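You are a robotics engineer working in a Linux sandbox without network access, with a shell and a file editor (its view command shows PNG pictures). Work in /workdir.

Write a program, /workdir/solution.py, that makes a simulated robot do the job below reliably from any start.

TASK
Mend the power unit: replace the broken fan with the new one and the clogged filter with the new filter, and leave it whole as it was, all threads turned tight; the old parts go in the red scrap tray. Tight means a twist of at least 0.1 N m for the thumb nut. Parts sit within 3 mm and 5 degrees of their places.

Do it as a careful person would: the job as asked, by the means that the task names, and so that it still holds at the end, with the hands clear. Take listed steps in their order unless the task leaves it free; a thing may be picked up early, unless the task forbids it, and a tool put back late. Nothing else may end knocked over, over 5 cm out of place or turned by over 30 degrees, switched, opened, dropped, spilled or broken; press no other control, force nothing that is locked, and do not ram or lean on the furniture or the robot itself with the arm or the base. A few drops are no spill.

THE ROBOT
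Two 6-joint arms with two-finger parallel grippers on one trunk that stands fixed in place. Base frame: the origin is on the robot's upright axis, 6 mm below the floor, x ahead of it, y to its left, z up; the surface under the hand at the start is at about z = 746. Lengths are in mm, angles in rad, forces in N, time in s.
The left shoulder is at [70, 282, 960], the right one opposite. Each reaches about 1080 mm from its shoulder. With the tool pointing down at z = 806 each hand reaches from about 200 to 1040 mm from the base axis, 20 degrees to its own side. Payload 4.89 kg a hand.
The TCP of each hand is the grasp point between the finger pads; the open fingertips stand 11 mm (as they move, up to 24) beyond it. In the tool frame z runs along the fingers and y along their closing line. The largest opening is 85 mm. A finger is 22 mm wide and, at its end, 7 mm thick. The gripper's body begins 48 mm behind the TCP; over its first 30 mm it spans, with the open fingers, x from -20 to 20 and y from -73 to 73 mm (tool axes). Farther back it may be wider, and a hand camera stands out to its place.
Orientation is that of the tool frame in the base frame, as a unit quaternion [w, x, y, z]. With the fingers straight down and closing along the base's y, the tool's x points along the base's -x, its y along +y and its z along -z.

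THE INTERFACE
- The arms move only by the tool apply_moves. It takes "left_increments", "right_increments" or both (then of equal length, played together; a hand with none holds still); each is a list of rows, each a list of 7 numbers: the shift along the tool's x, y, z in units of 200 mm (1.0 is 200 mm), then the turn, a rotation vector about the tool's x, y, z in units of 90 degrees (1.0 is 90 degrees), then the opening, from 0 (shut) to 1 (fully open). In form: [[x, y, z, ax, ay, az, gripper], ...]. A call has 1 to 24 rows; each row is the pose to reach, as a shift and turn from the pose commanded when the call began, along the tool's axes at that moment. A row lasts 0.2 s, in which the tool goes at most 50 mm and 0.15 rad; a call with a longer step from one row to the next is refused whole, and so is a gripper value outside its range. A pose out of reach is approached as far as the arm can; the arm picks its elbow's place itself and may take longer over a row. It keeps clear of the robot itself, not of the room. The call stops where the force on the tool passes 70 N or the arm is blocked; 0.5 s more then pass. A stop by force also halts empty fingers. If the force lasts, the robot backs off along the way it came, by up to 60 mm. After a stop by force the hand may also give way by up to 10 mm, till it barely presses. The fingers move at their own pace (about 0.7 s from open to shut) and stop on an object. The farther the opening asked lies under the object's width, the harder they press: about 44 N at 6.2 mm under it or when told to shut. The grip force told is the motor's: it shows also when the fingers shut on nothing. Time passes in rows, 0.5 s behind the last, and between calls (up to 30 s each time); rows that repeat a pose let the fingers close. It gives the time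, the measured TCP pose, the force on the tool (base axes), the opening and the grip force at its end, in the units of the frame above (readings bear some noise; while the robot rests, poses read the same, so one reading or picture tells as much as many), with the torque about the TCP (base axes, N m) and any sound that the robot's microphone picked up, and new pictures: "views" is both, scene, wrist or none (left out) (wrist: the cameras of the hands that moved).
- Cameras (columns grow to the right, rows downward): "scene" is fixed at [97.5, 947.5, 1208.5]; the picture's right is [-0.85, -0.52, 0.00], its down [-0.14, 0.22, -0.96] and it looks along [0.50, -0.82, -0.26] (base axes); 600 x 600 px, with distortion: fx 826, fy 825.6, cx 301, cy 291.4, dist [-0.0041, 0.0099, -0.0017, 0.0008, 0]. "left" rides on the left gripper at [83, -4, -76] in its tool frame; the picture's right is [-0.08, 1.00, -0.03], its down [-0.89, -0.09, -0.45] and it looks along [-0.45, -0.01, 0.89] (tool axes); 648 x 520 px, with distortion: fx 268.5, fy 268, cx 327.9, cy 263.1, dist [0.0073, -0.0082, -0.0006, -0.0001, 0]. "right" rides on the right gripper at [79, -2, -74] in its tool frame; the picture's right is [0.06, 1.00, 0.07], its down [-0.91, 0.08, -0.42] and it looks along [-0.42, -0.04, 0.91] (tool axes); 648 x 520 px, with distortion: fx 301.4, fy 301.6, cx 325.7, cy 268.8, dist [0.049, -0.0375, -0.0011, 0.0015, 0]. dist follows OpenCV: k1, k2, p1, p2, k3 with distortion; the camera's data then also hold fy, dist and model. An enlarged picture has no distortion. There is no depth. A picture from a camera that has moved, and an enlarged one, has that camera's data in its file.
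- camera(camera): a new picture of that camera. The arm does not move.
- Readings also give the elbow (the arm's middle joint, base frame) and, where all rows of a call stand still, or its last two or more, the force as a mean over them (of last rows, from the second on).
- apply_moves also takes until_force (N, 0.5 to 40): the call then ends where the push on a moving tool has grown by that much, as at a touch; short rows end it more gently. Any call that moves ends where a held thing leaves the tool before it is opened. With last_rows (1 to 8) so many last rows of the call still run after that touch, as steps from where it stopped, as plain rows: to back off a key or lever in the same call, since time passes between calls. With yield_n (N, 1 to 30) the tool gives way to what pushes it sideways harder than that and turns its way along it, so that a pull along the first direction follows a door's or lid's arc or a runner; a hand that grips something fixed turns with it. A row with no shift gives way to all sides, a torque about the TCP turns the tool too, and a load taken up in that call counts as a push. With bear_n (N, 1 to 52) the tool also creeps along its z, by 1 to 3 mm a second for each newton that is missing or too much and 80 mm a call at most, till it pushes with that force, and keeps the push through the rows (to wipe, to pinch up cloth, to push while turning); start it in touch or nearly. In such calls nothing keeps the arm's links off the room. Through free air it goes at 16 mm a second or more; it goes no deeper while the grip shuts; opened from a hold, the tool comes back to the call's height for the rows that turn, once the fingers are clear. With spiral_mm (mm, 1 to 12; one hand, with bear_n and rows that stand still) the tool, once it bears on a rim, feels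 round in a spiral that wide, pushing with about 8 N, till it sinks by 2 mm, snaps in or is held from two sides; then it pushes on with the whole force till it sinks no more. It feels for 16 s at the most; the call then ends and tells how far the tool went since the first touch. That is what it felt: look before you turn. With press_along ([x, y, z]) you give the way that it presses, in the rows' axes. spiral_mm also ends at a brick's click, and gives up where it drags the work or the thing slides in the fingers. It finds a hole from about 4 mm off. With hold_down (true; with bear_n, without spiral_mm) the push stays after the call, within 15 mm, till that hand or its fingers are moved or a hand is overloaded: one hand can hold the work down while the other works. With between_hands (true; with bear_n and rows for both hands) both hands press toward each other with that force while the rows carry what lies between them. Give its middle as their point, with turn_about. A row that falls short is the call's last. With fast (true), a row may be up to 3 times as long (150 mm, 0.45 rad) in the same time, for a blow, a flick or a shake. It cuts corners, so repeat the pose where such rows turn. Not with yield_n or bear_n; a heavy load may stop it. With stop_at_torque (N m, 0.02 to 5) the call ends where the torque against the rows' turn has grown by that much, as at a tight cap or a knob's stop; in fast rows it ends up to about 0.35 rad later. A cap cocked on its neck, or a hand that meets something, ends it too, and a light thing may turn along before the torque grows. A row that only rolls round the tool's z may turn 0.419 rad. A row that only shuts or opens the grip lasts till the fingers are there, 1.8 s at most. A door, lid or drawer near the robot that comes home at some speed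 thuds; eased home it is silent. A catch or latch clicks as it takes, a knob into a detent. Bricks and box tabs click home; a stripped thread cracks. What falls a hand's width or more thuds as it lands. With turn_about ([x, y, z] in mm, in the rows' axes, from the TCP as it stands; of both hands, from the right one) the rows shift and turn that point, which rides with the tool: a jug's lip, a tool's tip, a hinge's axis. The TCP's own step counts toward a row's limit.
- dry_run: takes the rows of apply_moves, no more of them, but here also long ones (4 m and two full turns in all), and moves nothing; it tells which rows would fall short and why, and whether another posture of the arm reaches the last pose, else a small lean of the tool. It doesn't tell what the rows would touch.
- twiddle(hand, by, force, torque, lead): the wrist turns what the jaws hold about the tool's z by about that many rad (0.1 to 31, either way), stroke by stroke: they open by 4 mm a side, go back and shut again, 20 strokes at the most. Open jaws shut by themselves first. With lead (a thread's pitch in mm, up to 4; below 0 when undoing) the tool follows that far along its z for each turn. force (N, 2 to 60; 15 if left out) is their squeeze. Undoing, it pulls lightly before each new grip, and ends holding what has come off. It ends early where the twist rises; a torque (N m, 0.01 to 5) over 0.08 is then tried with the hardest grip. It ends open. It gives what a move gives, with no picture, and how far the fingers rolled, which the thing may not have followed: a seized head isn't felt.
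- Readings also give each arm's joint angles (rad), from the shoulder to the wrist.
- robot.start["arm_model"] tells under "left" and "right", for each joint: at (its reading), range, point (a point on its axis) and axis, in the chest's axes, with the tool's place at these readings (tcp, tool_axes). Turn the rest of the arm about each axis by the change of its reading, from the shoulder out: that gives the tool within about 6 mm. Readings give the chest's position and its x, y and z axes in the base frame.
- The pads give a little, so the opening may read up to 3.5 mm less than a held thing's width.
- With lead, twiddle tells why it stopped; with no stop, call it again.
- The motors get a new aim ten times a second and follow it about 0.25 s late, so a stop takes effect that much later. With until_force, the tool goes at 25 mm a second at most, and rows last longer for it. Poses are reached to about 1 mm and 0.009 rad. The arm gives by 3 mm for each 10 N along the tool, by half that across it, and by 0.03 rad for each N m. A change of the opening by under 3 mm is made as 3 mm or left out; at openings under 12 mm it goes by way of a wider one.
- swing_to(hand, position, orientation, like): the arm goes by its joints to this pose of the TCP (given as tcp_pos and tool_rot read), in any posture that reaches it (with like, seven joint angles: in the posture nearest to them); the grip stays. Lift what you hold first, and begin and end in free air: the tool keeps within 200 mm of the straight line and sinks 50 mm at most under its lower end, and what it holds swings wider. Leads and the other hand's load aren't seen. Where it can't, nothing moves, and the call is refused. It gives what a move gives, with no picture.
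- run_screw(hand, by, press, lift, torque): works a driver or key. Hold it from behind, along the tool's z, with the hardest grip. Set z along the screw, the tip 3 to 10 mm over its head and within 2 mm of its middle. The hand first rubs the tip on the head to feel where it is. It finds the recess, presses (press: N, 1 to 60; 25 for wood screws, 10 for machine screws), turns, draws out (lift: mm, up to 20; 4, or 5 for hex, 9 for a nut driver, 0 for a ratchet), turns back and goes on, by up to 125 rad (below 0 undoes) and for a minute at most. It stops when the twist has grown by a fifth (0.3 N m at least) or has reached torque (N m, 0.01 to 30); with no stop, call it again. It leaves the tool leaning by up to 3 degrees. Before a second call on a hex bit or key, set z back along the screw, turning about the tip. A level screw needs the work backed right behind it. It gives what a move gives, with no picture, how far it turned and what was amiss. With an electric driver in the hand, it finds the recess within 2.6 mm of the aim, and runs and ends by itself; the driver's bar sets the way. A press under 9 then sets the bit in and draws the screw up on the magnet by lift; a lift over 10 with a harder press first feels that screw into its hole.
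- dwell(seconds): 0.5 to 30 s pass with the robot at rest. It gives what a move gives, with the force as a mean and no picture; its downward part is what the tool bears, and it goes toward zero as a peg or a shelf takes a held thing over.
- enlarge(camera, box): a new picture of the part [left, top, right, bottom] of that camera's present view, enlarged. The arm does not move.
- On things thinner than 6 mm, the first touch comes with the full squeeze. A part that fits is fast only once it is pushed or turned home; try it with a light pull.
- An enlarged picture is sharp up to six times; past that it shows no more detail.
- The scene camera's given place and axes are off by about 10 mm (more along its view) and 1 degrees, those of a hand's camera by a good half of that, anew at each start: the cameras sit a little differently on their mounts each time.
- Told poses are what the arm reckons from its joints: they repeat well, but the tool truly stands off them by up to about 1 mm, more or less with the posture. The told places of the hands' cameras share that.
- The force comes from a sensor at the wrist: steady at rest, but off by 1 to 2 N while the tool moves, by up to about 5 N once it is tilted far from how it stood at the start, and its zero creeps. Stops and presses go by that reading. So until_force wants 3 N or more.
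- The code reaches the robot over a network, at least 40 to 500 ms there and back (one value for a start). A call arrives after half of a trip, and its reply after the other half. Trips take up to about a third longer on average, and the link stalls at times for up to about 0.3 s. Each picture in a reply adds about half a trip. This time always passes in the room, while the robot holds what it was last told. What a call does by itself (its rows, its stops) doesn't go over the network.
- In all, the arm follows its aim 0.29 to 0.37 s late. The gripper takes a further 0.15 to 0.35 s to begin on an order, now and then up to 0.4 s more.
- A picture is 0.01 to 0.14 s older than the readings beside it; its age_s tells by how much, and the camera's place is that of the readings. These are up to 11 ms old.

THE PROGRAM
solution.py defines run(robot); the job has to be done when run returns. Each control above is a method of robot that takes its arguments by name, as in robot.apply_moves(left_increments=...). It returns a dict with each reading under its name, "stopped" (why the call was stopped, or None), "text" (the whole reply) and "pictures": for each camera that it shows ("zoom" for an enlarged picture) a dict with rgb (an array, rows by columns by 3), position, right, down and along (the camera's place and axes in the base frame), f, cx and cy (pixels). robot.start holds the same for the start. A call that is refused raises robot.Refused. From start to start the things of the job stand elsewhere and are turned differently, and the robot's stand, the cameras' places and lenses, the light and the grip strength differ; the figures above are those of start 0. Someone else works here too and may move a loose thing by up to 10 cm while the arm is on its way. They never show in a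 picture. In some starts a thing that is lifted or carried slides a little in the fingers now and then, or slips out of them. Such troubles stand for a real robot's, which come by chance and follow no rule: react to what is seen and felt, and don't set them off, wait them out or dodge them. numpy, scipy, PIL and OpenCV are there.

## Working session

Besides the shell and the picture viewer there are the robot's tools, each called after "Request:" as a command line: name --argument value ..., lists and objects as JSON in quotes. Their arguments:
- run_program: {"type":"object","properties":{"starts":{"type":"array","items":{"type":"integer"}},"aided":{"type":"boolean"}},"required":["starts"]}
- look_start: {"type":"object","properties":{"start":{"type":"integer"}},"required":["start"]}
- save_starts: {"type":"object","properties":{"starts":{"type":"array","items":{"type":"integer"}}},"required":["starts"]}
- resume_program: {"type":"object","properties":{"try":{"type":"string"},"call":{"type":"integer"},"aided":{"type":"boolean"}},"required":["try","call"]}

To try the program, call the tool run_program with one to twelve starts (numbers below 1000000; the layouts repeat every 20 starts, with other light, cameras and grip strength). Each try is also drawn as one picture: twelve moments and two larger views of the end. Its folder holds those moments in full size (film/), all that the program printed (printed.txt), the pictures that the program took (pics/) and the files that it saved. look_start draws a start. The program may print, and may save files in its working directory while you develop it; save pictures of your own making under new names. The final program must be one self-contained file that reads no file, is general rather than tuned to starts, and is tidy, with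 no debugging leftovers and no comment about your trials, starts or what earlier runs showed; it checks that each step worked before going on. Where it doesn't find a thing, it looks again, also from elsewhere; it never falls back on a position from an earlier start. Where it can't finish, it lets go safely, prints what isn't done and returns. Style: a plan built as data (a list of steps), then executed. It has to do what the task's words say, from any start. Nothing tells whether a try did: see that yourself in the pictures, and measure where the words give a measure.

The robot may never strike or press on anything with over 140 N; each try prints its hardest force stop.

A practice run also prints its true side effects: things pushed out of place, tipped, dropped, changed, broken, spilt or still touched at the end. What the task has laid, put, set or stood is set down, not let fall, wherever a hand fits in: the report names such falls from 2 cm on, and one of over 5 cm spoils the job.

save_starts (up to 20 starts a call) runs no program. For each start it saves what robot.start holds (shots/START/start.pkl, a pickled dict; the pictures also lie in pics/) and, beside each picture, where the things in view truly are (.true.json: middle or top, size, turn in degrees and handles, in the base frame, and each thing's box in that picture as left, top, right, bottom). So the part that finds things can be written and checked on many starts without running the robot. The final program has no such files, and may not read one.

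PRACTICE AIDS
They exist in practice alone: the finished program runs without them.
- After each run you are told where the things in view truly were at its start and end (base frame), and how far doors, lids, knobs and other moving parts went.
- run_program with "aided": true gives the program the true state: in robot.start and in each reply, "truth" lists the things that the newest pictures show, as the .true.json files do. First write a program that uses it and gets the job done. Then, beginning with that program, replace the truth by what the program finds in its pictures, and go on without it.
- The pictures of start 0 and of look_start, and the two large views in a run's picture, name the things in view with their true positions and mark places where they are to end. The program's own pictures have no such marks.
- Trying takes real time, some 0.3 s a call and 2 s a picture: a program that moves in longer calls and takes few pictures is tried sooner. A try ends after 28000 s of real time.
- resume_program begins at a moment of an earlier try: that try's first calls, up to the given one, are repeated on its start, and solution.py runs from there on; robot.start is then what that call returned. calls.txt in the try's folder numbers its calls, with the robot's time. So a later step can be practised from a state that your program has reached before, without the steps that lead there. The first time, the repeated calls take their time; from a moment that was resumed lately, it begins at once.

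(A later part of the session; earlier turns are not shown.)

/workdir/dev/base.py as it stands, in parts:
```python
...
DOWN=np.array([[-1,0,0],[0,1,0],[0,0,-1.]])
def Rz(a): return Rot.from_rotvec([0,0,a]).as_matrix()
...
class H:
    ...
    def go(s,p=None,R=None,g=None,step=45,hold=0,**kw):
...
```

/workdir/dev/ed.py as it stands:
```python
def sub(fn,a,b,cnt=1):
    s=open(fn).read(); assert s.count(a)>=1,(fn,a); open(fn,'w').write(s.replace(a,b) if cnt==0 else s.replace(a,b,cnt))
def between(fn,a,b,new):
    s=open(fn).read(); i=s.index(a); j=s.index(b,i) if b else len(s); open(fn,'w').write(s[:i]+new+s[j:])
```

Request:
run_program --starts '[120,121,123,126,127,128,132,139]' --aided true

```text
start 120: the program ran to its end; ended at 1157 s after 331 calls; force stops 0; side effects: none; picture: runs/010_start120/film.png
truly, at the start (base frame, mm): new fan middle [715.0, -201.0, 755.0], turned -3.0 degrees; new filter middle [873.0, -230.0, 750.0], turned -102.0 degrees; fan guard middle [874.0, 21.0, 831.0], turned -115.0 degrees; thumb nut middle [865.0, 46.0, 843.0], turned 31.0 degrees; thumb nut middle [883.0, -4.0, 843.0], turned 118.0 degrees; broken fan middle [874.0, 21.0, 811.0], turned -115.0 degrees; clogged filter middle [874.0, 21.0, 824.0], turned -115.0 degrees; red scrap tray top [854.0, 182.0, 750.0], turned 104.0 degrees; red scrap tray middle [854.0, 182.0, 760.0], turned -76.0 degrees; vented power unit middle [864.0, 1.0, 795.0], turned -115.0 degrees
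truly, at the end (base frame, mm): new fan middle [873.0, 20.0, 811.0], turned -25.0 degrees; new filter middle [873.0, 20.0, 824.0], turned -115.0 degrees; fan guard middle [873.0, 21.0, 831.0], turned -115.0 degrees; thumb nut middle [864.0, 45.0, 842.0], turned -175.0 degrees; thumb nut middle [882.0, -4.0, 842.0], turned 103.0 degrees; broken fan middle [845.0, 215.0, 760.0], turned -76.0 degrees; clogged filter middle [862.0, 149.0, 754.0], turned -76.0 degrees; red scrap tray top [854.0, 182.0, 750.0], turned 104.0 degrees
have the power unit within reach: the right hand fell short of its aim
The power unit is mended.

start 121: the program ran to its end; ended at 1255 s after 343 calls; force stops 0; side effects: none; picture: runs/010_start121/film.png
truly, at the start (base frame, mm): new fan middle [680.0, -201.0, 741.0], turned 22.0 degrees; new filter middle [574.0, -182.0, 735.0], turned -107.0 degrees; fan guard middle [601.0, 16.0, 817.0], turned -85.0 degrees; thumb nut middle [580.0, 33.0, 828.0], turned -85.0 degrees; thumb nut middle [621.0, -1.0, 829.0], turned -136.0 degrees; broken fan middle [601.0, 16.0, 796.0], turned -85.0 degrees; clogged filter middle [601.0, 16.0, 809.0], turned -85.0 degrees; red scrap tray top [598.0, 180.0, 735.0], turned 46.0 degrees; red scrap tray middle [598.0, 180.0, 744.0], turned -134.0 degrees; vented power unit middle [602.0, -6.0, 780.0], turned -85.0 degrees; filter rest middle [546.0, -228.0, 737.0], turned -93.0 degrees; leaflet middle [834.0, 71.0, 856.0], turned -105.0 degrees; blue plug middle [749.0, 351.0, 736.0], turned -78.0 degrees; blue data lead middle [701.0, 428.0, 734.0]
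truly, at the end (base frame, mm): new fan middle [601.0, 17.0, 796.0], turned 5.0 degrees; new filter middle [601.0, 16.0, 809.0], turned -174.0 degrees; fan guard middle [601.0, 16.0, 817.0], turned -85.0 degrees; thumb nut middle [580.0, 33.0, 828.0], turned 104.0 degrees; thumb nut middle [621.0, -1.0, 828.0], turned -124.0 degrees; broken fan middle [622.0, 203.0, 744.0], turned -135.0 degrees; clogged filter middle [574.0, 155.0, 739.0], turned -134.0 degrees; red scrap tray top [598.0, 179.0, 735.0], turned 46.0 degrees; blue data lead middle [701.0, 428.0, 734.0]; filter rest middle [546.0, -228.0, 737.0], turned -93.0 degrees; blue plug middle [749.0, 351.0, 736.0], turned -78.0 degrees
screw on the far thumb nut: the far thumb nut isn't where it was
The power unit is mended.

start 123: the program ran to its end; ended at 823 s after 292 calls; force stops 0; side effects: none; picture: runs/010_start123/film.png
truly, at the start (base frame, mm): new fan middle [728.0, -45.0, 741.0], turned -168.0 degrees; new filter middle [826.0, -184.0, 736.0], turned -75.0 degrees; fan guard middle [876.0, -37.0, 818.0], turned -98.0 degrees; thumb nut middle [860.0, -15.0, 829.0], turned 82.0 degrees; thumb nut middle [893.0, -58.0, 830.0], turned 79.0 degrees; broken fan middle [876.0, -37.0, 797.0], turned -98.0 degrees; clogged filter middle [876.0, -37.0, 811.0], turned -98.0 degrees; red scrap tray top [846.0, 172.0, 736.0], turned 72.0 degrees; filter rest middle [777.0, -212.0, 738.0], turned -95.0 degrees; red scrap tray middle [846.0, 172.0, 745.0], turned -108.0 degrees
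truly, at the end (base frame, mm): new fan middle [847.0, -38.0, 797.0], turned -97.0 degrees; new filter middle [826.0, -184.0, 736.0], turned -75.0 degrees; fan guard middle [654.0, -93.0, 736.0], turned -90.0 degrees; thumb nut middle [693.0, -141.0, 739.0], turned -90.0 degrees; thumb nut middle [688.0, 51.0, 739.0], turned -96.0 degrees; broken fan middle [838.0, 143.0, 745.0], turned -18.0 degrees; clogged filter middle [857.0, 204.0, 740.0], turned -108.0 degrees; red scrap tray top [847.0, 174.0, 736.0], turned 72.0 degrees
fit the new filter: something is in the way of the fingers at the new filter
fit the new filter: something is in the way of the fingers at the new filter
fit the new filter: something is in the way of the fingers at the new filter
fit the new filter: something is in the way of the fingers at the new filter
fit the new filter: something is in the way of the fingers at the new filter
Not done: fit the new filter; fit the fan guard; screw on the far thumb nut; screw on the near thumb nut; have the power unit where it stood; see that the clogged filter is still in the scrap tray; see that the broken fan is still in the scrap tray; take the hands clear

start 126: the program ran to its end; ended at 1072 s after 294 calls; force stops 0; side effects: none; picture: runs/010_start126/film.png
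truly, at the start (base frame, mm): new fan middle [605.0, 77.0, 740.0], turned -173.0 degrees; new filter middle [574.0, -131.0, 741.0], turned -99.0 degrees; fan guard middle [501.0, 47.0, 815.0], turned -98.0 degrees; thumb nut middle [486.0, 68.0, 826.0], turned -98.0 degrees; thumb nut middle [517.0, 26.0, 827.0], turned 62.0 degrees; broken fan middle [501.0, 47.0, 795.0], turned -98.0 degrees; clogged filter middle [501.0, 47.0, 808.0], turned -98.0 degrees; red scrap tray top [524.0, 225.0, 735.0], turned 85.0 degrees; red scrap tray middle [524.0, 225.0, 744.0], turned -95.0 degrees; blue data lead middle [586.0, 435.0, 734.0]; filter rest middle [527.0, -134.0, 737.0], turned -131.0 degrees; blue plug middle [695.0, 443.0, 736.0], turned -50.0 degrees; leaflet middle [812.0, 10.0, 862.0], turned -77.0 degrees; vented power unit middle [497.0, 26.0, 779.0], turned -98.0 degrees; blue plug middle [610.0, 550.0, 736.0], turned -37.0 degrees; green plug middle [609.0, 601.0, 736.0], turned -61.0 degrees
truly, at the end (base frame, mm): new fan middle [503.0, 48.0, 795.0], turned 171.0 degrees; new filter middle [503.0, 47.0, 808.0], turned -99.0 degrees; fan guard middle [503.0, 47.0, 815.0], turned -99.0 degrees; thumb nut middle [487.0, 69.0, 826.0], turned -143.0 degrees; thumb nut middle [518.0, 26.0, 826.0], turned -159.0 degrees; broken fan middle [527.0, 256.0, 744.0], turned -95.0 degrees; clogged filter middle [521.0, 189.0, 739.0], turned -95.0 degrees; red scrap tray top [524.0, 224.0, 735.0], turned 85.0 degrees; blue data lead middle [586.0, 435.0, 734.0]; blue plug middle [610.0, 550.0, 736.0], turned -37.0 degrees; green plug middle [609.0, 601.0, 736.0], turned -61.0 degrees; blue plug middle [695.0, 443.0, 736.0], turned -50.0 degrees; red scrap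 tray middle [524.0, 224.0, 744.0], turned -95.0 degrees
The power unit is mended.

start 127: the program ran to its end; ended at 1003 s after 302 calls; force stops 0; side effects: none; picture: runs/010_start127/film.png
truly, at the start (base frame, mm): new fan middle [450.0, 112.0, 747.0], turned -17.0 degrees; new filter middle [499.0, 6.0, 751.0], turned -62.0 degrees; fan guard middle [575.0, 220.0, 823.0], turned -63.0 degrees; thumb nut middle [550.0, 228.0, 834.0], turned -63.0 degrees; thumb nut middle [600.0, 212.0, 835.0], turned 179.0 degrees; broken fan middle [575.0, 220.0, 803.0], turned -63.0 degrees; clogged filter middle [575.0, 220.0, 816.0], turned -63.0 degrees; red scrap tray top [578.0, 392.0, 742.0], turned 105.0 degrees; red scrap tray middle [578.0, 392.0, 751.0], turned -75.0 degrees; filter rest middle [487.0, 31.0, 743.0], turned -19.0 degrees; vented power unit middle [585.0, 199.0, 787.0], turned -63.0 degrees; blue data lead middle [527.0, 657.0, 740.0]; blue plug middle [558.0, 731.0, 742.0], turned -33.0 degrees; leaflet middle [818.0, 235.0, 869.0], turned -86.0 degrees; blue plug middle [604.0, 728.0, 742.0], turned -44.0 degrees
truly, at the end (base frame, mm): new fan middle [575.0, 220.0, 803.0], turned 28.0 degrees; new filter middle [575.0, 220.0, 816.0], turned 28.0 degrees; fan guard middle [575.0, 220.0, 823.0], turned -63.0 degrees; thumb nut middle [471.0, 273.0, 744.0], turned 114.0 degrees; thumb nut middle [600.0, 212.0, 834.0], turned 140.0 degrees; broken fan middle [571.0, 422.0, 751.0], turned -165.0 degrees; clogged filter middle [586.0, 362.0, 746.0], turned -165.0 degrees; red scrap tray top [578.0, 392.0, 742.0], turned 105.0 degrees; red scrap tray middle [578.0, 392.0, 751.0], turned -75.0 degrees; blue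 data lead middle [527.0, 657.0, 740.0]; blue plug middle [558.0, 731.0, 742.0], turned -33.0 degrees; blue plug middle [604.0, 728.0, 742.0], turned -44.0 degrees; vented power unit middle [584.0, 199.0, 787.0], turned -62.0 degrees
screw on the near thumb nut: the near thumb nut slipped out of the fingers
screw on the near thumb nut: no hand can get at the near thumb nut
screw on the near thumb nut: no hand can get at the near thumb nut
screw on the near thumb nut: no hand can get at the near thumb nut
screw on the near thumb nut: no hand can get at the near thumb nut
Not done: screw on the near thumb nut; have the power unit where it stood; see that the clogged filter is still in the scrap tray; see that the broken fan is still in the scrap tray; take the hands clear

start 128: the program ran to its end; ended at 1204 s after 297 calls; force stops 0; side effects: none; picture: runs/010_start128/film.png
truly, at the start (base frame, mm): new fan middle [646.0, 85.0, 742.0], turned 8.0 degrees; new filter middle [544.0, -83.0, 743.0], turned -114.0 degrees; fan guard middle [543.0, 188.0, 817.0], turned -96.0 degrees; thumb nut middle [526.0, 209.0, 828.0], turned -91.0 degrees; thumb nut middle [559.0, 168.0, 828.0], turned -39.0 degrees; broken fan middle [543.0, 188.0, 796.0], turned -96.0 degrees; clogged filter middle [543.0, 188.0, 809.0], turned -96.0 degrees; red scrap tray top [582.0, 365.0, 736.0], turned 115.0 degrees; red scrap tray middle [582.0, 365.0, 745.0], turned -65.0 degrees; filter rest middle [499.0, -95.0, 739.0], turned -109.0 degrees; vented power unit middle [539.0, 166.0, 781.0], turned -96.0 degrees; blue plug middle [613.0, 605.0, 737.0], turned -105.0 degrees; blue data lead middle [546.0, 664.0, 735.0]
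truly, at the end (base frame, mm): new fan middle [543.0, 189.0, 796.0], turned -6.0 degrees; new filter middle [543.0, 189.0, 809.0], turned -96.0 degrees; fan guard middle [543.0, 189.0, 817.0], turned -96.0 degrees; thumb nut middle [526.0, 210.0, 827.0], turned 176.0 degrees; thumb nut middle [559.0, 169.0, 827.0], turned -137.0 degrees; broken fan middle [570.0, 393.0, 746.0], turned -155.0 degrees; clogged filter middle [595.0, 336.0, 740.0], turned -155.0 degrees; red scrap tray top [582.0, 365.0, 736.0], turned 115.0 degrees; red scrap tray middle [582.0, 365.0, 745.0], turned -65.0 degrees; blue plug middle [613.0, 605.0, 737.0], turned -105.0 degrees; blue data lead middle [546.0, 664.0, 735.0]; blue plug middle [652.0, 656.0, 737.0], turned -114.0 degrees; green plug middle [559.0, 729.0, 737.0], turned -108.0 degrees; vented power unit middle [539.0, 167.0, 781.0], turned -96.0 degrees
The power unit is mended.

start 132: the program ran to its end; ended at 1174 s after 326 calls; force stops 0; side effects: none; picture: runs/010_start132/film.png
truly, at the start (base frame, mm): new fan middle [492.0, -99.0, 749.0], turned -123.0 degrees; new filter middle [443.0, -223.0, 743.0], turned -134.0 degrees; fan guard middle [574.0, 51.0, 832.0], turned -101.0 degrees; thumb nut middle [558.0, 75.0, 844.0], turned -101.0 degrees; thumb nut middle [590.0, 27.0, 844.0], turned 80.0 degrees; broken fan middle [574.0, 51.0, 810.0], turned -101.0 degrees; clogged filter middle [574.0, 51.0, 824.0], turned -101.0 degrees; red scrap tray top [668.0, 196.0, 743.0], turned 101.0 degrees; filter rest middle [427.0, -286.0, 745.0], turned -88.0 degrees; red scrap tray middle [668.0, 196.0, 751.0], turned -79.0 degrees; vented power unit middle [568.0, 27.0, 792.0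], turned -101.0 degrees; leaflet middle [843.0, -82.0, 869.0], turned -94.0 degrees; blue plug middle [745.0, 445.0, 744.0], turned -106.0 degrees; blue data lead middle [664.0, 510.0, 742.0]
truly, at the end (base frame, mm): new fan middle [574.0, 50.0, 810.0], turned -102.0 degrees; new filter middle [574.0, 51.0, 824.0], turned -101.0 degrees; fan guard middle [573.0, 51.0, 832.0], turned -101.0 degrees; thumb nut middle [558.0, 75.0, 844.0], turned -146.0 degrees; thumb nut middle [590.0, 27.0, 844.0], turned -145.0 degrees; broken fan middle [661.0, 227.0, 753.0], turned -169.0 degrees; clogged filter middle [674.0, 165.0, 747.0], turned -169.0 degrees; red scrap tray top [668.0, 196.0, 743.0], turned 101.0 degrees; blue data lead middle [664.0, 510.0, 742.0]; filter rest middle [427.0, -286.0, 745.0], turned -88.0 degrees; blue plug middle [745.0, 445.0, 744.0], turned -106.0 degrees; blue plug middle [750.0, 501.0, 744.0], turned -129.0 degrees; green plug middle [732.0, 588.0, 744.0], turned -87.0 degrees
screw on the near thumb nut: the fingers missed the near thumb nut
The power unit is mended.

start 139: the program ran to its end; ended at 1116 s after 295 calls; force stops 0; side effects: none; picture: runs/010_start139/film.png
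truly, at the start (base frame, mm): new fan middle [485.0, -104.0, 752.0], turned -12.0 degrees; new filter middle [493.0, -199.0, 754.0], turned -85.0 degrees; fan guard middle [582.0, 78.0, 830.0], turned -88.0 degrees; thumb nut middle [562.0, 97.0, 842.0], turned -88.0 degrees; thumb nut middle [602.0, 59.0, 842.0], turned -88.0 degrees; broken fan middle [582.0, 78.0, 809.0], turned -88.0 degrees; clogged filter middle [582.0, 78.0, 823.0], turned -88.0 degrees; red scrap tray top [654.0, 279.0, 746.0], turned 96.0 degrees; filter rest middle [529.0, -205.0, 748.0], turned -46.0 degrees; leaflet middle [853.0, -71.0, 865.0], turned -74.0 degrees; vented power unit middle [582.0, 55.0, 793.0], turned -88.0 degrees; red scrap tray middle [654.0, 279.0, 755.0], turned -84.0 degrees; blue data lead middle [639.0, 480.0, 748.0]; blue plug middle [685.0, 512.0, 747.0], turned -21.0 degrees
truly, at the end (base frame, mm): new fan middle [582.0, 79.0, 809.0], turned 2.0 degrees; new filter middle [582.0, 78.0, 823.0], turned -88.0 degrees; fan guard middle [581.0, 78.0, 830.0], turned -89.0 degrees; thumb nut middle [561.0, 97.0, 842.0], turned 179.0 degrees; thumb nut middle [602.0, 60.0, 842.0], turned -165.0 degrees; broken fan middle [651.0, 309.0, 755.0], turned -84.0 degrees; clogged filter middle [657.0, 244.0, 750.0], turned -84.0 degrees; red scrap tray top [654.0, 277.0, 746.0], turned 96.0 degrees; blue data lead middle [639.0, 480.0, 748.0]; blue plug middle [685.0, 512.0, 747.0], turned -21.0 degrees; blue plug middle [737.0, 535.0, 749.0], turned -61.0 degrees; red scrap tray middle [654.0, 277.0, 755.0], turned -84.0 degrees; filter rest middle [529.0, -205.0, 748.0], turned -46.0 degrees
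The power unit is mended.
```

```bash
cd /workdir
for s in 120 121 123 127 132; do echo == $s; grep -m1 -B9 -A1 '!!!' runs/010_start$s/log.txt | cut -c1-210; done
```

```text
== 120
   SEEN new fan [ 714.7 -201.6  754.8] [ 714.7 -201.6  745.4] y-2.9 t0.0 [([715.0, -201.0, 755.0], -3.0, 0)]
#52 t117 r move<travel<look_down [ 814.1 -168.7 1005.8] y-0.0 t0.3 F [-0.1 -0.1 -0.3] w 85.1 0.1 
   FIT #54 recognise<find<located [ 873.6 -230.4  745.2] y78.2 t0.2 share 1.00 like 0.61
   SEEN new filter [ 873.5 -230.4  749.1] [ 873.5 -230.4  745.4] y78.2 t0.0 [([873.0, -230.0, 750.0], -102.0, 0)]
=== STEP have the power unit within reach
#55 t122 r move<travel<visit_unit [853.2   1.9 892.8] y-24.8 t0.2 F [-0.6  0.1 -0.1] w 85.1 0.0 
   FIT #56 track_unit<visit_unit<slide_unit [874.4  20.8 745.4] y-115.1 t0.0 share 0.99 like 0.56
#57 t126 r move<creep<slide_unit [839.1  25.6 899.5] y-25.3 t0.2 F [ 0.  -0.4  0.1] w 85.1 0.1 
#58 t129 r move<creep<slide_unit [863.   20.9 858.2] y-25.3 t0.3 F [-0.7  0.3 -0.1] w 85.1 0.0 
!!! have the power unit within reach: the right hand fell short of its aim
#59 t131 r set_opening<let_go<back_off [863.   21.  858.4] y-25.3 t0.3 F [-0.7  0.3  0.2] w 85.1 0.1 
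== 121
#239 t753 r move<back_off<mount [601.3  15.7 881.4] y5.2 t0.3 F [ 0.2 -0.3 -1. ] w 57.2 0.0 
   FIT #240 track_unit<mount [601.   15.8 730.8] y-84.9 t0.0 share 1.00 like 0.58
   FIT #241 recognise<measure<mount [601.6  15.8 812.3] y-84.9 t0.3 share 0.97 like 0.48
   SEEN fan guard [601.4  15.7 816.5] [601.4  15.7 812.7] y-84.9 t0.0 [([601.0, 16.0, 817.0], -85.0, 0)]
=== STEP screw on the far thumb nut
#242 t756 r move<travel<reach_for [483.  -81.  879.4] y0.3 t0.3 F [-0.5 -0.3 -0.7] w 39.2 0.0 
#243 t760 r move<creep<reach_for [482.5 -79.4 803.3] y-0.1 t0.4 F [ 0.2  0.3 -0.9] w 39.2 0.1 
   FIT #244 recognise<measure<reach_for [494.5 -90.  730.8] y-0.0 t0.0 share 0.00 like 0.02
   NOT SEEN far thumb nut [([467.0, -6.0, 738.0], 88.0, 0), ([417.0, -61.0, 738.0], -158.0, 0)]
!!! screw on the far thumb nut: the far thumb nut isn't where it was
#245 t762 r set_opening<let_go<back_off [482.9 -79.7 802.9] y-0.1 t0.4 F [ 0.2  0.1 -0.6] w 49.1 0.0 
== 123
   SEEN new fan [847.  -37.4 796.7] [847.  -37.4 787.3] y82.5 t0.0 [([847.0, -38.0, 797.0], -97.0, 0)]
=== STEP fit the new filter
#207 t664 r move<rise<travel [845.6 -37.7 879.9] y-7.3 t0.6 F [0.5 0.9 0.2] w 71.7 0.0 
#208 t667 r move<travel<reach_for [ 827.4 -183.1  881.5] y-74.7 t0.3 F [0.8 0.6 0. ] w 71.1 0.0 
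#209 t671 r move<creep<reach_for [ 826.3 -184.   799.6] y-74.7 t0.4 F [0.4 0.3 0.6] w 71.7 0.0 
   FIT #210 recognise<measure<reach_for [ 825.8 -183.8  731.4] y15.0 t0.1 share 1.00 like 0.61
   SEEN new filter [ 825.7 -183.8  735.2] [ 825.7 -183.8  731.4] y15.0 t0.0 [([826.0, -184.0, 736.0], -75.0, 0)]
#211 t673 r move<creep<reach_for [ 825.5 -184.4  766.5] y-74.6 t0.2 F [0.4 0.5 0.4] w 59.6 0.0 
#212 t675 r move<reach_for<fetch [ 825.3 -184.1  762.1] y-75.0 t0.4 F [1.  1.  1.4] w 59.6 0.2 stopped in row 5 (right hand): TOUCH
!!! fit the new filter: something is in the way of the fingers at the new filter
#213 t677 r set_opening<let_go<back_off [ 825.3 -184.1  762.2] y-75.0 t0.4 F [0.8 0.5 0.3] w 69.7 0.0 
== 127
   FIT #255 recognise<measure<reach_for [448.8 224.  738.3] y-5.0 t0.2 share 1.00 like 0.67
   SEEN near thumb nut [449.5 223.9 744.2] [449.5 223.9 737.1] y-5.1 t0.0 [([449.0, 224.0, 745.0], -68.0, 0), ([600.0, 212.0, 834.0], 140.0, 0)]
#256 t941 l move<creep<reach_for [449.  224.2 781.6] y-1.8 t0.2 F [-0.8 -0.2 -0.3] w 27.3 0.0 
#257 t943 l move<reach_for<fetch [448.7 224.3 764.6] y-1.8 t0.1 F [-0.8 -0.3 -0.1] w 27.3 0.1 
#258 t944 l move<settle<reach_for [450.1 224.5 765. ] y-1.8 t0.2 F [-1.2 -0.2 -0.2] w 27.3 0.0 
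#259 t946 l move<settle<reach_for [449.4 223.6 763.9] y-1.8 t0.1 F [-0.9  0.  -0.2] w 27.3 0.1 
#260 t948 l set_opening<close_on<fetch [449.4 223.6 763.9] y-1.8 t0.2 F [-0.9 -0.2 -0.2] w 13.9 24.6 
#261 t949 l move<fetch<screw_on [449.5 223.8 776.4] y-1.8 t0.2 F [-0.8  0.  -1.2] w 13.9 25.5 
#262 t951 l move<rise<travel [449.2 223.7 885.5] y-1.8 t0.3 F [-0.8  0.  -0.9] w 8.1 0.0 stopped in row 6 (left hand): the held thing left the tool; the commanded pose is now the measured one
!!! screw on the near thumb nut: the near thumb nut slipped out of the fingers
#263 t953 l move<travel<look_down [ 545.4  199.1 1037.9] y0.2 t0.3 F [-1.1  0.1 -1. ] w 85.3 0.0 
== 132
=== STEP screw on the near thumb nut
#273 t942 r move<travel<reach_for [433.9  25.1 896.5] y1.6 t0.2 F [ 0.3 -0.2  0.2] w 40.4 0.0 
#274 t946 r move<creep<reach_for [434.4  26.3 810.5] y1.6 t0.2 F [0.1 0.3 0.7] w 40.0 0.0 
   FIT #275 recognise<measure<reach_for [433.2  26.  739.2] y3.3 t0.2 share 1.00 like 0.69
   SEEN near thumb nut [433.8  26.  745.9] [433.8  26.  738.2] y3.3 t0.0 [([433.0, 26.0, 747.0], 89.0, 0), ([590.0, 26.0, 844.0], -145.0, 0)]
#276 t948 r move<creep<reach_for [433.3  26.6 784.7] y1.6 t0.2 F [ 0.3 -0.1  0.4] w 28.1 0.1 
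#277 t950 r move<reach_for<fetch [433.3  25.3 765.5] y1.6 t0.2 F [ 0.6 -0.3  1. ] w 28.1 0.0 
#278 t951 r move<settle<reach_for [433.4  26.2 765.7] y1.6 t0.2 F [ 0.4 -0.2  0.7] w 28.1 0.1 
#279 t954 r set_opening<close_on<fetch [433.4  26.1 765.7] y1.6 t0.2 F [ 0.4 -0.1  0.7] w 10.0 0.1 
!!! screw on the near thumb nut: the fingers missed the near thumb nut
#280 t956 r set_opening<let_go<back_off [433.4  26.1 765.7] y1.6 t0.2 F [ 0.3 -0.4  0.5] w 20.0 0.1 
```

View /workdir/runs/010_start126/film.png

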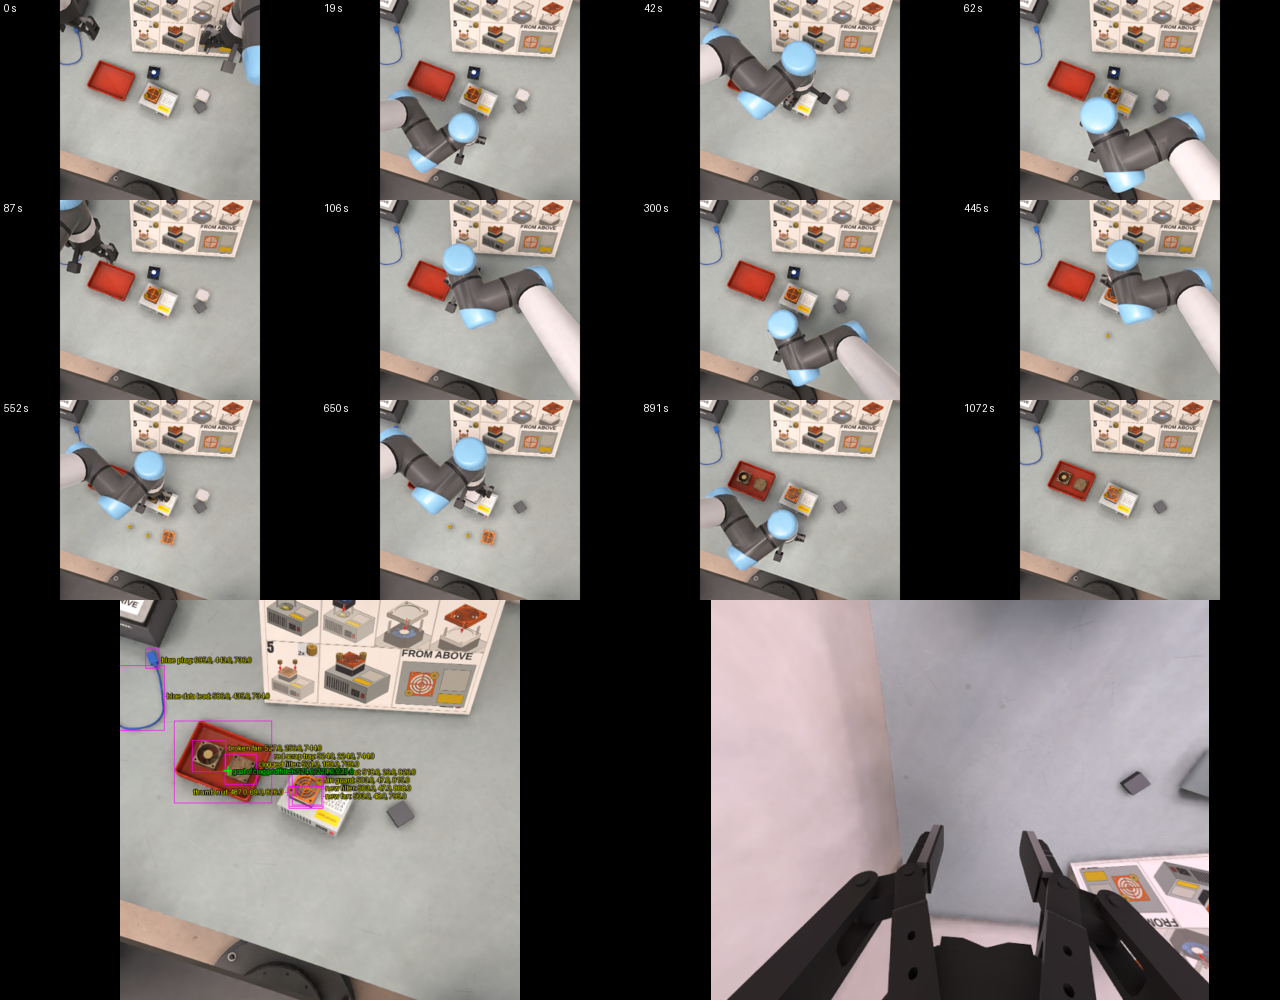

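```bash
cd /workdir; awk '/STEP fit the new filter/{f=1} /STEP fit the fan guard/{f=0} /STEP screw on the far/{f=1} /STEP screw on the near/{f=0} f' runs/010_start126/log.txt | cut -c1-200 | sed 's/move<//; s/stopped in row//'; ls runs/010_start126/film
```

```text
=== STEP fit the new filter
#189 t614 l rise<travel [501.4  47.3 877.8] y-8.8 t0.2 F [ 0.2 -0.6 -0.5] w 70.4 0.1 
#190 t616 l travel<reach_for [ 591.3 -134.4  877.6] y-9.0 t16.4 F [ 0.3 -0.1 -0.9] w 70.4 0.1 
#191 t620 l creep<reach_for [ 592.  -134.3  802.3] y-8.6 t16.3 F [ 0.4 -0.3 -0.8] w 70.4 0.1 
   FIT #192 recognise<measure<reach_for [ 571.7 -131.3  736.9] y81.3 t16.4 share 1.00 like 0.58
   SEEN new filter [ 572.7 -131.4  740.9] [ 571.7 -131.3  737.3] y81.3 t16.4 [([574.0, -131.0, 741.0], -99.0, 17)]
#193 t622 l creep<reach_for [ 581.4 -132.3  772.1] y-8.6 t16.3 F [ 0.1 -0.3 -0.4] w 58.4 0.2 
#194 t624 l reach_for<fetch [ 577.7 -132.2  759.5] y-8.6 t16.3 F [ 0.4 -0.6 -0.7] w 58.4 0.1 
#195 t627 l set_opening<close_on<fetch [ 577.7 -132.2  759.6] y-8.6 t16.3 F [ 0.2 -0.6 -0.6] w 46.5 24.1 
#196 t628 l fetch<mount [ 578.  -132.2  771.8] y-8.6 t16.3 F [ 0.2 -0.6 -1.7] w 46.5 23.6 
#197 t630 l rise<travel [ 577.7 -132.1  878.1] y-8.6 t16.3 F [ 0.5 -0.6 -1.5] w 46.5 24.0 
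#198 t632 l travel<put_on_studs [501.3  46.6 877.7] y-8.6 t0.3 F [ 0.5 -1.  -0.4] w 46.5 23.9 
#199 t634 l creep<put_on_studs [501.   46.6 864.2] y-8.6 t0.4 F [-0.2  0.   0.4] w 46.5 23.8 
   FIT #200 track_unit<put_on_studs<mount [501.5  46.5 730.7] y-98.5 t0.0 share 0.99 like 0.40
   LOAD #201 new filter in tool [-0.96, -0.25, 23.05] axis [-0.   0.2] share 0.89 mid [502.   46.3 844.9] [([502.0, 47.0, 846.0], -99.0, 0)]
#202 t636 l put_on_studs<mount [501.3  46.7 853.4] y-8.6 t0.4 F [ 0.1 -0.7  0.4] w 46.5 24.4 
#203 t637 l settle<put_on_studs [499.8  47.2 853.3] y-8.6 t0.5 F [ 0.5 -0.7  0.1] w 46.5 24.2 
#204 t638 l settle<put_on_studs [501.3  46.7 853.3] y-8.6 t0.7 F [ 0.4 -0.3 -0.3] w 46.5 24.3 
#205 t641 l put_on_studs<mount [501.2  46.5 845.7] y-8.6 t0.7 F [ 0.2 -0.5  0. ] w 46.5 24.2 
#206 t644 l mount [501.5  46.5 827.3] y-8.6 t0.7 F [0.4 0.1 0.5] w 46.5 24.1  12 (left hand): TOUCH
#207 t646 l set_opening<let_go<back_off [501.5  46.5 827.3] y-8.6 t0.7 F [ 0.5 -0.3 -0.5] w 56.4 0.1 
#208 t648 l back_off<mount [501.3  46.8 872.3] y-8.6 t0.7 F [-0.7 -0.3 -0.8] w 56.4 0.0 
   FIT #209 track_unit<mount [501.3  46.7 730.7] y-98.6 t0.0 share 0.95 like 0.53
   FIT #210 recognise<measure<mount [501.6  46.3 803.4] y81.5 t0.3 share 0.96 like 0.46
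   SEEN new filter [501.3  46.3 807.7] [501.3  46.3 804. ] y81.5 t0.0 [([502.0, 47.0, 808.0], -98.0, 0)]
=== STEP screw on the far thumb nut
#233 t686 l travel<reach_for [374.8  99.  877.2] y0.3 t0.3 F [ 0.4 -0.6 -0.7] w 38.4 0.0 
#234 t690 l creep<reach_for [374.   98.9 803.6] y0.3 t0.1 F [-0.5 -0.2  0.4] w 38.4 0.1 
   FIT #235 recognise<measure<reach_for [373.   99.1 731.5] y0.2 t0.3 share 1.00 like 0.67
   SEEN far thumb nut [373.4  99.1 737.7] [373.4  99.1 730.7] y0.1 t0.0 [([362.0, 24.0, 738.0], 90.0, 0), ([374.0, 99.0, 738.0], 67.0, 0)]
#236 t692 l creep<reach_for [373.8  99.1 775.7] y0.3 t0.1 F [ 0.3  0.1 -0.2] w 26.5 0.0 
#237 t694 l reach_for<fetch [373.6  99.  757.5] y0.3 t0.1 F [-0.3 -0.4  0.6] w 26.5 0.0 
#238 t696 l set_opening<close_on<fetch [373.5  99.  757.5] y0.3 t0.1 F [-0.5 -0.5  0.5] w 13.6 26.4 
#239 t697 l fetch<screw_on [373.8  98.8 769.6] y0.3 t0.1 F [ 0.3  0.2 -1.4] w 13.6 26.7 
#240 t699 l rise<travel [373.   99.2 877.7] y0.3 t0.1 F [ 0.3  0.  -1.2] w 13.6 26.1 
#241 t701 l travel<put_on_studs [517.3  24.9 877.5] y-8.4 t0.0 F [-0.4 -0.1 -1.2] w 13.6 26.6 
#242 t702 l creep<put_on_studs [517.9  26.2 868.2] y-8.4 t0.1 F [-0.2 -0.1 -0.1] w 13.6 26.8 
   FIT #243 track_unit<put_on_studs<screw_on [501.4  46.7 730.7] y-98.6 t0.0 share 0.92 like 0.56
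   FIT #244 measure_load<put_on_studs<screw_on [517.9  26.2 840.9] y-8.4 t0.4 share 0.77 like 0.59
   LOAD #244 far thumb nut in tool [0.48, 0.02, 26.83] axis [ 0.  -0.1] share 0.35 mid [517.5  26.3 848.3] [([362.0, 24.0, 738.0], 90.0, 0), ([518.0, 27.0, 848.0], 59.0, 0)]
#245 t705 l put_on_studs<screw_on [517.8  25.5 857.2] y-8.4 t0.0 F [-0.1 -0.9 -0.1] w 13.6 27.1 
#246 t707 l put_on_studs<screw_on [517.2  25.1 853.4] y-8.4 t0.0 F [ 0.4 -0.8  0.4] w 13.6 27.0  8 (left hand): TOUCH
#247 t708 l put_on_studs<screw_on [517.   25.  858.9] y-8.4 t0.0 F [ 0.2 -0.1 -1. ] w 13.6 26.3 
#248 t709 l creep<put_on_studs [517.4  26.2 868.7] y-8.4 t0.0 F [ 0.3 -0.4 -1.2] w 13.6 26.2 
   FIT #249 track_unit<put_on_studs<screw_on [501.2  46.7 730.7] y-98.7 t0.0 share 0.85 like 0.55
   FIT #250 measure_load<put_on_studs<screw_on [517.1  26.1 841.4] y-8.3 t0.4 share 0.77 like 0.59
   LOAD #250 far thumb nut in tool [0.73, -0.1, 26.87] axis [ 0.1 -0.2] share 0.35 mid [516.7  26.2 848.8] [([362.0, 24.0, 738.0], 90.0, 0), ([518.0, 26.0, 849.0], 59.0, 0)]
#251 t712 l put_on_studs<screw_on [517.7  25.3 857. ] y-8.9 t0.0 F [-0.7  0.5 -0.2] w 13.6 26.7 
#252 t715 l put_on_studs<screw_on [517.4  25.5 849.5] y-8.9 t0.1 F [ 0.8  0.  -0.3] w 13.6 26.5  11 (left hand): TOUCH
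#253 t716 l set_opening<let_go<screw_on [517.8  24.7 849.4] y-8.9 t0.1 F [-0.2 -0.7 -0.8] w 23.9 0.0 
#254 t718 l settle<screw_on [516.7  26.2 849.1] y-8.9 t0.1 F [ 0.1 -0.8  0. ] w 23.9 0.0 
#255 t719 l settle<screw_on [516.7  25.4 849.2] y-8.9 t0.1 F [-0.2 -0.7 -0.8] w 23.9 0.1 
#256 t784 l twiddle<screw_on [517.2  25.6 847.3] y-178.6 t0.8 F [-0.2 -0.6  0.2] w 21.6 0.1 fingers rolled: 18.675 | strokes: 7
#257 t846 l twiddle<screw_on [517.6  25.5 846.5] y-178.2 t1.0 F [-0.1 -0.4 -0.5] w 21.6 0.0 fingers rolled: 15.708 | strokes: 6
#258 t870 l twiddle<screw_on [517.9  25.6 847. ] y-1.0 t0.7 F [-0.1 -0.5 -0.3] w 21.6 0.0 fingers rolled: 0.995 | strokes: 2 | stopped: the twist at the wrist rose to the torque asked for
#259 t872 l set_opening<let_go<back_off [517.9  25.7 847. ] y-1.0 t0.7 F [-0.1 -0.5 -0.9] w 31.5 0.1 
#260 t873 l back_off<screw_on [517.6  25.9 892.4] y-1.0 t0.7 F [ 0.   0.  -1.5] w 32.0 0.0 
#261 t875 l travel<visit_unit [499.9  34.6 877.1] y-8.6 t0.1 F [-0.3 -0.2 -1. ] w 85.1 0.1 
   FIT #262 track_unit<visit_unit<screw_on [501.8  46.8 730.7] y-98.6 t0.0 share 0.90 like 0.54
   FIT #263 recognise<measure<screw_on [516.6  26.1 819.7] y-100.8 t0.3 share 1.00 like 0.66
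   SEEN far thumb nut [517.5  25.8 825.6] [517.5  25.8 818.6] y-100.8 t0.0 [([362.0, 24.0, 738.0], 90.0, 0), ([518.0, 26.0, 826.0], -159.0, 0)]
00_0s.png
01_19s.png
02_42s.png
03_62s.png
04_87s.png
05_106s.png
06_300s.png
07_445s.png
08_552s.png
09_650s.png
10_891s.png
11_1072s.png
```

```bash
cd /workdir; for s in 120 121 127 128 132 139; do echo == $s; grep "twiddle<screw\|LOAD" runs/010_start$s/log.txt | awk '/new fan/{f=1} f'| sed 's/twiddle<screw_on//; s/fingers rolled//; s/the twist at the wrist rose to the torque asked for/TIGHT/; s/ mid.*//' | cut -c1-150; done
```

```text
== 120
   LOAD #204 new fan in tool [-0.48, -0.01, 26.19] axis [-0.   0.3] share 0.92
   LOAD #224 new filter in tool [0.02, 0.11, 24.24] axis [ 0.3 -0.2] share 0.87
   LOAD #232 new filter in tool [-0.15, 0.1, 24.23] axis [ 0.3 -0.2] share 0.89
   LOAD #253 fan guard in tool [-0.71, 0.11, 23.63] axis [-0.2  0.1] share 0.92
   LOAD #275 far thumb nut in tool [0.37, 0.03, 26.83] axis [-0.2 -0. ] share 0.74
#279 t845 r  [844.8  -3.7 861.9] y-135.8 t0.1 F [-0.3 -0.1  0.1] w 21.6 0.0 : 18.151 | strokes: 7
#280 t924 r  [844.9  -3.8 860.7] y35.9 t0.8 F [0.  0.  0.5] w 21.6 0.1 : 13.456 | strokes: 8 | stopped: TIGHT
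   LOAD #298 near thumb nut in tool [0.43, -0.37, 27.39] axis [0.3 0. ] share 0.93
   LOAD #304 near thumb nut in tool [0.1, 0.07, 27.37] axis [0.3 0.1] share 0.97
#309 t1047 l  [826.9  45.5 862.9] y-165.2 t0.9 F [ 0.4  1.1 -0.3] w 22.1 0.1 : 18.675 | strokes: 7
#310 t1110 l  [825.8  45.7 862.3] y-155.4 t0.7 F [ 0.5  0.2 -0.1] w 22.1 0.0 : 12.392 | strokes: 6 | stopped: TIGHT
== 121
   LOAD #190 new fan in tool [-0.35, 0.2, 26.31] axis [0.2 0.2] share 0.89
   LOAD #211 new filter in tool [0.07, 0.28, 22.84] axis [0.1 0.1] share 0.89
   LOAD #233 fan guard in tool [0.28, 0.21, 23.6] axis [ 0.4 -0.1] share 0.92
   LOAD #275 far thumb nut in tool [-0.36, 0.18, 27.84] axis [0.2 0.2] share 0.53
#283 t882 r  [621.9  -1.2 851.2] y-125.1 t0.6 F [-0.5 -0.3 -1. ] w 21.9 0.1 : 17.977 | strokes: 7
#284 t943 r  [621.8  -1.4 848.9] y-125.7 t0.7 F [-0.3  0.2 -0.6] w 21.9 0.1 : 15.708 | strokes: 6
#285 t998 r  [621.6  -1.2 847.9] y33.7 t0.6 F [-0.5 -0.2 -1.3] w 21.9 0.0 : 9.442 | strokes: 6 | stopped: TIGHT
   LOAD #303 near thumb nut in tool [-0.6, 0.01, 27.08] axis [ 0.2 -0.1] share 0.45
   LOAD #311 near thumb nut in tool [-0.65, -0.0, 27.07] axis [ 0.3 -0. ] share 0.50
   LOAD #319 near thumb nut in tool [-0.46, 0.22, 27.04] axis [ 0.3 -0. ] share 0.49
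   LOAD #325 near thumb nut in tool [-0.36, 0.25, 27.02] axis [0.3 0. ] share 0.52
#330 t1122 r  [579.9  33.  849.8] y-125.6 t1.0 F [-0.5 -0.4 -0.4] w 22.7 0.1 : 17.977 | strokes: 7
#331 t1182 r  [580.6  33.2 848.2] y-125.9 t0.6 F [-1.1 -0.2 -0.8] w 23.5 0.0 : 15.708 | strokes: 6
#332 t1237 r  [580.9  33.5 846.5] y36.5 t0.6 F [-1.1 -0.4  0.2] w 23.2 0.0 : 9.442 | strokes: 6 | stopped: TIGHT
== 127
   LOAD #177 new fan in tool [-0.26, 0.37, 30.64] axis [0.7 0. ] share 0.90
   LOAD #200 new filter in tool [0.15, 0.18, 23.74] axis [ 0.6 -0.1] share 0.89
   LOAD #220 fan guard in tool [0.09, 0.11, 23.52] axis [0. 0.] share 0.92
   LOAD #240 far thumb nut in tool [-0.02, 0.36, 27.51] axis [-0.2 -0. ] share 0.81
#245 t820 l  [599.8 211.3 857.4] y-162.9 t0.7 F [-0.6 -0.2 -0.2] w 22.3 0.0 : 18.5 | strokes: 7
#246 t882 l  [600.2 211.5 856.5] y-163.1 t0.8 F [-1.   0.  -0.5] w 22.9 0.1 : 15.708 | strokes: 6
#247 t925 l  [600.3 211.4 856.2] y-18.1 t0.5 F [-0.7  0.1 -0.8] w 22.0 0.0 : 4.643 | strokes: 5 | stopped: TIGHT
== 128
   LOAD #183 new fan in tool [-0.25, 0.08, 26.02] axis [ 0.4 -0.1] share 0.90
   LOAD #205 new filter in tool [0.1, -0.13, 24.34] axis [-1.4 -0.2] share 0.92
   LOAD #225 fan guard in tool [0.23, -0.12, 24.16] axis [0.2 0.2] share 0.93
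   LOAD #245 far thumb nut in tool [-0.08, 0.15, 26.73] axis [ 0.  -0.1] share 0.38
#251 t828 l  [559.4 167.7 851.3] y-166.4 t0.9 F [-0.1 -0.6  0.4] w 21.4 0.0 : 18.5 | strokes: 7
#252 t890 l  [560.6 168.  850.2] y-166.7 t0.9 F [ 0.1 -1.   0.9] w 21.4 0.0 : 15.708 | strokes: 6
#253 t956 l  [560.3 167.6 849.5] y-70.0 t1.4 F [-0.9 -0.6  1.3] w 21.4 0.2 : 11.414 | strokes: 7 | stopped: TIGHT
   LOAD #272 near thumb nut in tool [-0.22, 0.01, 28.36] axis [0.4 0.3] share 0.51
   LOAD #280 near thumb nut in tool [-0.2, 0.4, 28.74] axis [0.5 0.3] share 0.53
#285 t1064 l  [527.1 209.1 850.9] y-156.5 t0.8 F [-0.4  0.2  1. ] w 21.4 0.0 : 18.326 | strokes: 7
#286 t1126 l  [527.  209.7 848.2] y-156.1 t0.9 F [-1.  -0.9  0.6] w 21.4 0.1 : 15.708 | strokes: 6
#287 t1191 l  [527.1 209.6 847.7] y-71.4 t0.3 F [-0.7 -0.5  0.9] w 21.4 0.1 : 11.851 | strokes: 7 | stopped: TIGHT
== 132
   LOAD #194 new fan in tool [-0.57, 0.07, 25.03] axis [-0.2  0. ] share 0.87
   LOAD #217 new filter in tool [-1.24, 0.14, 22.21] axis [0.2 0.1] share 0.89
   LOAD #238 fan guard in tool [0.19, 0.09, 22.66] axis [ 0.2 -0. ] share 0.86
   LOAD #259 far thumb nut in tool [0.66, 0.13, 27.08] axis [ 0. -0.] share 0.95
#265 t844 r  [589.5  26.8 865.6] y-121.3 t0.8 F [ 0.1 -0.1  0.8] w 25.2 0.1 : 17.628 | strokes: 7
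#266 t907 r  [589.6  26.  863.9] y-121.1 t0.8 F [ 0.  -0.1  1.1] w 25.2 0.1 : 15.708 | strokes: 6
#267 t933 r  [590.2  26.2 864.5] y-32.2 t0.6 F [ 0.1 -0.2  0.3] w 25.2 0.0 : 2.007 | strokes: 3 | stopped: TIGHT
   LOAD #309 near thumb nut in tool [0.84, 0.21, 27.27] axis [-0.1  0. ] share 0.76
#314 t1073 l  [557.7  74.6 866.5] y-171.1 t0.5 F [ 0.   0.5 -0.1] w 24.8 0.1 : 18.5 | strokes: 7
#315 t1136 l  [558.2  75.2 864.9] y-170.7 t0.3 F [ 0.1  0.2 -0.6] w 24.0 0.1 : 15.708 | strokes: 6
#316 t1160 l  [558.9  75.3 864.8] y11.4 t0.3 F [ 0.   0.3 -0.6] w 24.0 0.0 : 0.698 | strokes: 2 | stopped: TIGHT
== 139
   LOAD #183 new fan in tool [0.18, -0.17, 26.26] axis [-0.2 -0.2] share 0.88
   LOAD #204 new filter in tool [-0.0, 0.03, 23.63] axis [0.1 0.3] share 0.81
   LOAD #212 new filter in tool [-0.24, 0.08, 23.53] axis [0.2 0.3] share 0.88
   LOAD #232 fan guard in tool [-0.38, -0.08, 23.92] axis [0.4 0.1] share 0.91
   LOAD #253 far thumb nut in tool [0.37, -0.16, 27.4] axis [ 0.  -0.2] share 0.95
#257 t828 l  [602.7  58.8 865. ] y-168.7 t0.6 F [0.2 0.1 0. ] w 24.5 0.0 : 18.675 | strokes: 7
#258 t890 l  [601.8  58.9 863.4] y-169.2 t0.4 F [0.3 0.5 1.3] w 24.5 0.0 : 15.708 | strokes: 6
#259 t913 l  [602.1  57.8 863.8] y-96.9 t0.7 F [ 0.8 -0.9  0.6] w 23.6 0.1 : 1.431 | strokes: 3 | stopped: TIGHT
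   LOAD #276 near thumb nut in tool [0.05, 0.1, 27.2] axis [0.2 0.1] share 0.98
#283 t1014 l  [562.   97.2 864.1] y-168.6 t0.8 F [-0.3  0.   1.1] w 24.5 0.1 : 18.675 | strokes: 7
#284 t1077 l  [561.5  97.5 862.6] y-168.4 t0.9 F [ 0.5 -0.3  1.5] w 24.5 0.2 : 15.708 | strokes: 6
#285 t1101 l  [561.5  97.7 862.7] y-67.7 t0.8 F [ 1.2 -0.1  0.1] w 23.6 0.0 : 2.077 | strokes: 3 | stopped: TIGHT
```

```bash
cd /workdir; cat > dev/x_land.py <<'E'
def run(robot):
    h=H(robot,'left'); rng=np.random.default_rng(0); rec=[]
    R0=Rz(-.15)@DOWN; P=np.array([500,50,900.])
    def note(t): rec.append((t,h.p.copy(),h.R.copy(),h.mp.copy(),h.mR.copy(),h.d['left_joint angles']))
    h.go(P,R0,hold=1); note('s')
    for k in range(40):
        h.go(P+[*rng.uniform(-1.5,1.5,2),4*(k%2)+rng.uniform(0,1)],hold=1); note('a')
    for k in range(40):
        h.go(P+[*rng.uniform(-1.,1.,2),0],hold=1); note('b')
    for k in range(40):
        h.go(P+[*rng.uniform(-1.5,1.5,2),4*(k%2)+rng.uniform(0,1)],Rot.from_rotvec(rng.uniform(-.012,.012,3)).as_matrix()@R0,hold=1); note('c')
    for k in range(20):
        h.go(P+[*rng.uniform(-1.5,1.5,2),4*(k%2)+rng.uniform(0,1)],Rz(.05*(k%2))@R0,hold=1); note('d')
    pickle.dump(rec,open('rec.pkl','wb'))
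E
cat dev/base.py dev/x_land.py > solution.py
```

```text
(no output)
```

Request:
run_program --starts '[120]' --aided true

```text
start 120: the program ran to its end; ended at 212 s after 141 calls; force stops 0; side effects: none; picture: runs/011_start120/film.png
truly, at the start (base frame, mm): new fan middle [715.0, -201.0, 755.0], turned -3.0 degrees; new filter middle [873.0, -230.0, 750.0], turned -102.0 degrees; fan guard middle [874.0, 21.0, 831.0], turned -115.0 degrees; thumb nut middle [865.0, 46.0, 843.0], turned 31.0 degrees; thumb nut middle [883.0, -4.0, 843.0], turned 118.0 degrees; broken fan middle [874.0, 21.0, 811.0], turned -115.0 degrees; clogged filter middle [874.0, 21.0, 824.0], turned -115.0 degrees; red scrap tray top [854.0, 182.0, 750.0], turned 104.0 degrees; red scrap tray middle [854.0, 182.0, 760.0], turned -76.0 degrees; vented power unit middle [864.0, 1.0, 795.0], turned -115.0 degrees
truly, at the end (base frame, mm): new fan middle [715.0, -201.0, 755.0], turned -3.0 degrees; new filter middle [873.0, -230.0, 750.0], turned -102.0 degrees; fan guard middle [874.0, 21.0, 831.0], turned -115.0 degrees; thumb nut middle [865.0, 46.0, 843.0], turned 31.0 degrees; thumb nut middle [883.0, -4.0, 843.0], turned 118.0 degrees; broken fan middle [874.0, 21.0, 811.0], turned -115.0 degrees; clogged filter middle [874.0, 21.0, 824.0], turned -115.0 degrees; red scrap tray top [854.0, 182.0, 750.0], turned 104.0 degrees; vented power unit middle [864.0, 1.0, 795.0], turned -115.0 degrees; red scrap tray middle [854.0, 182.0, 760.0], turned -76.0 degrees
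```

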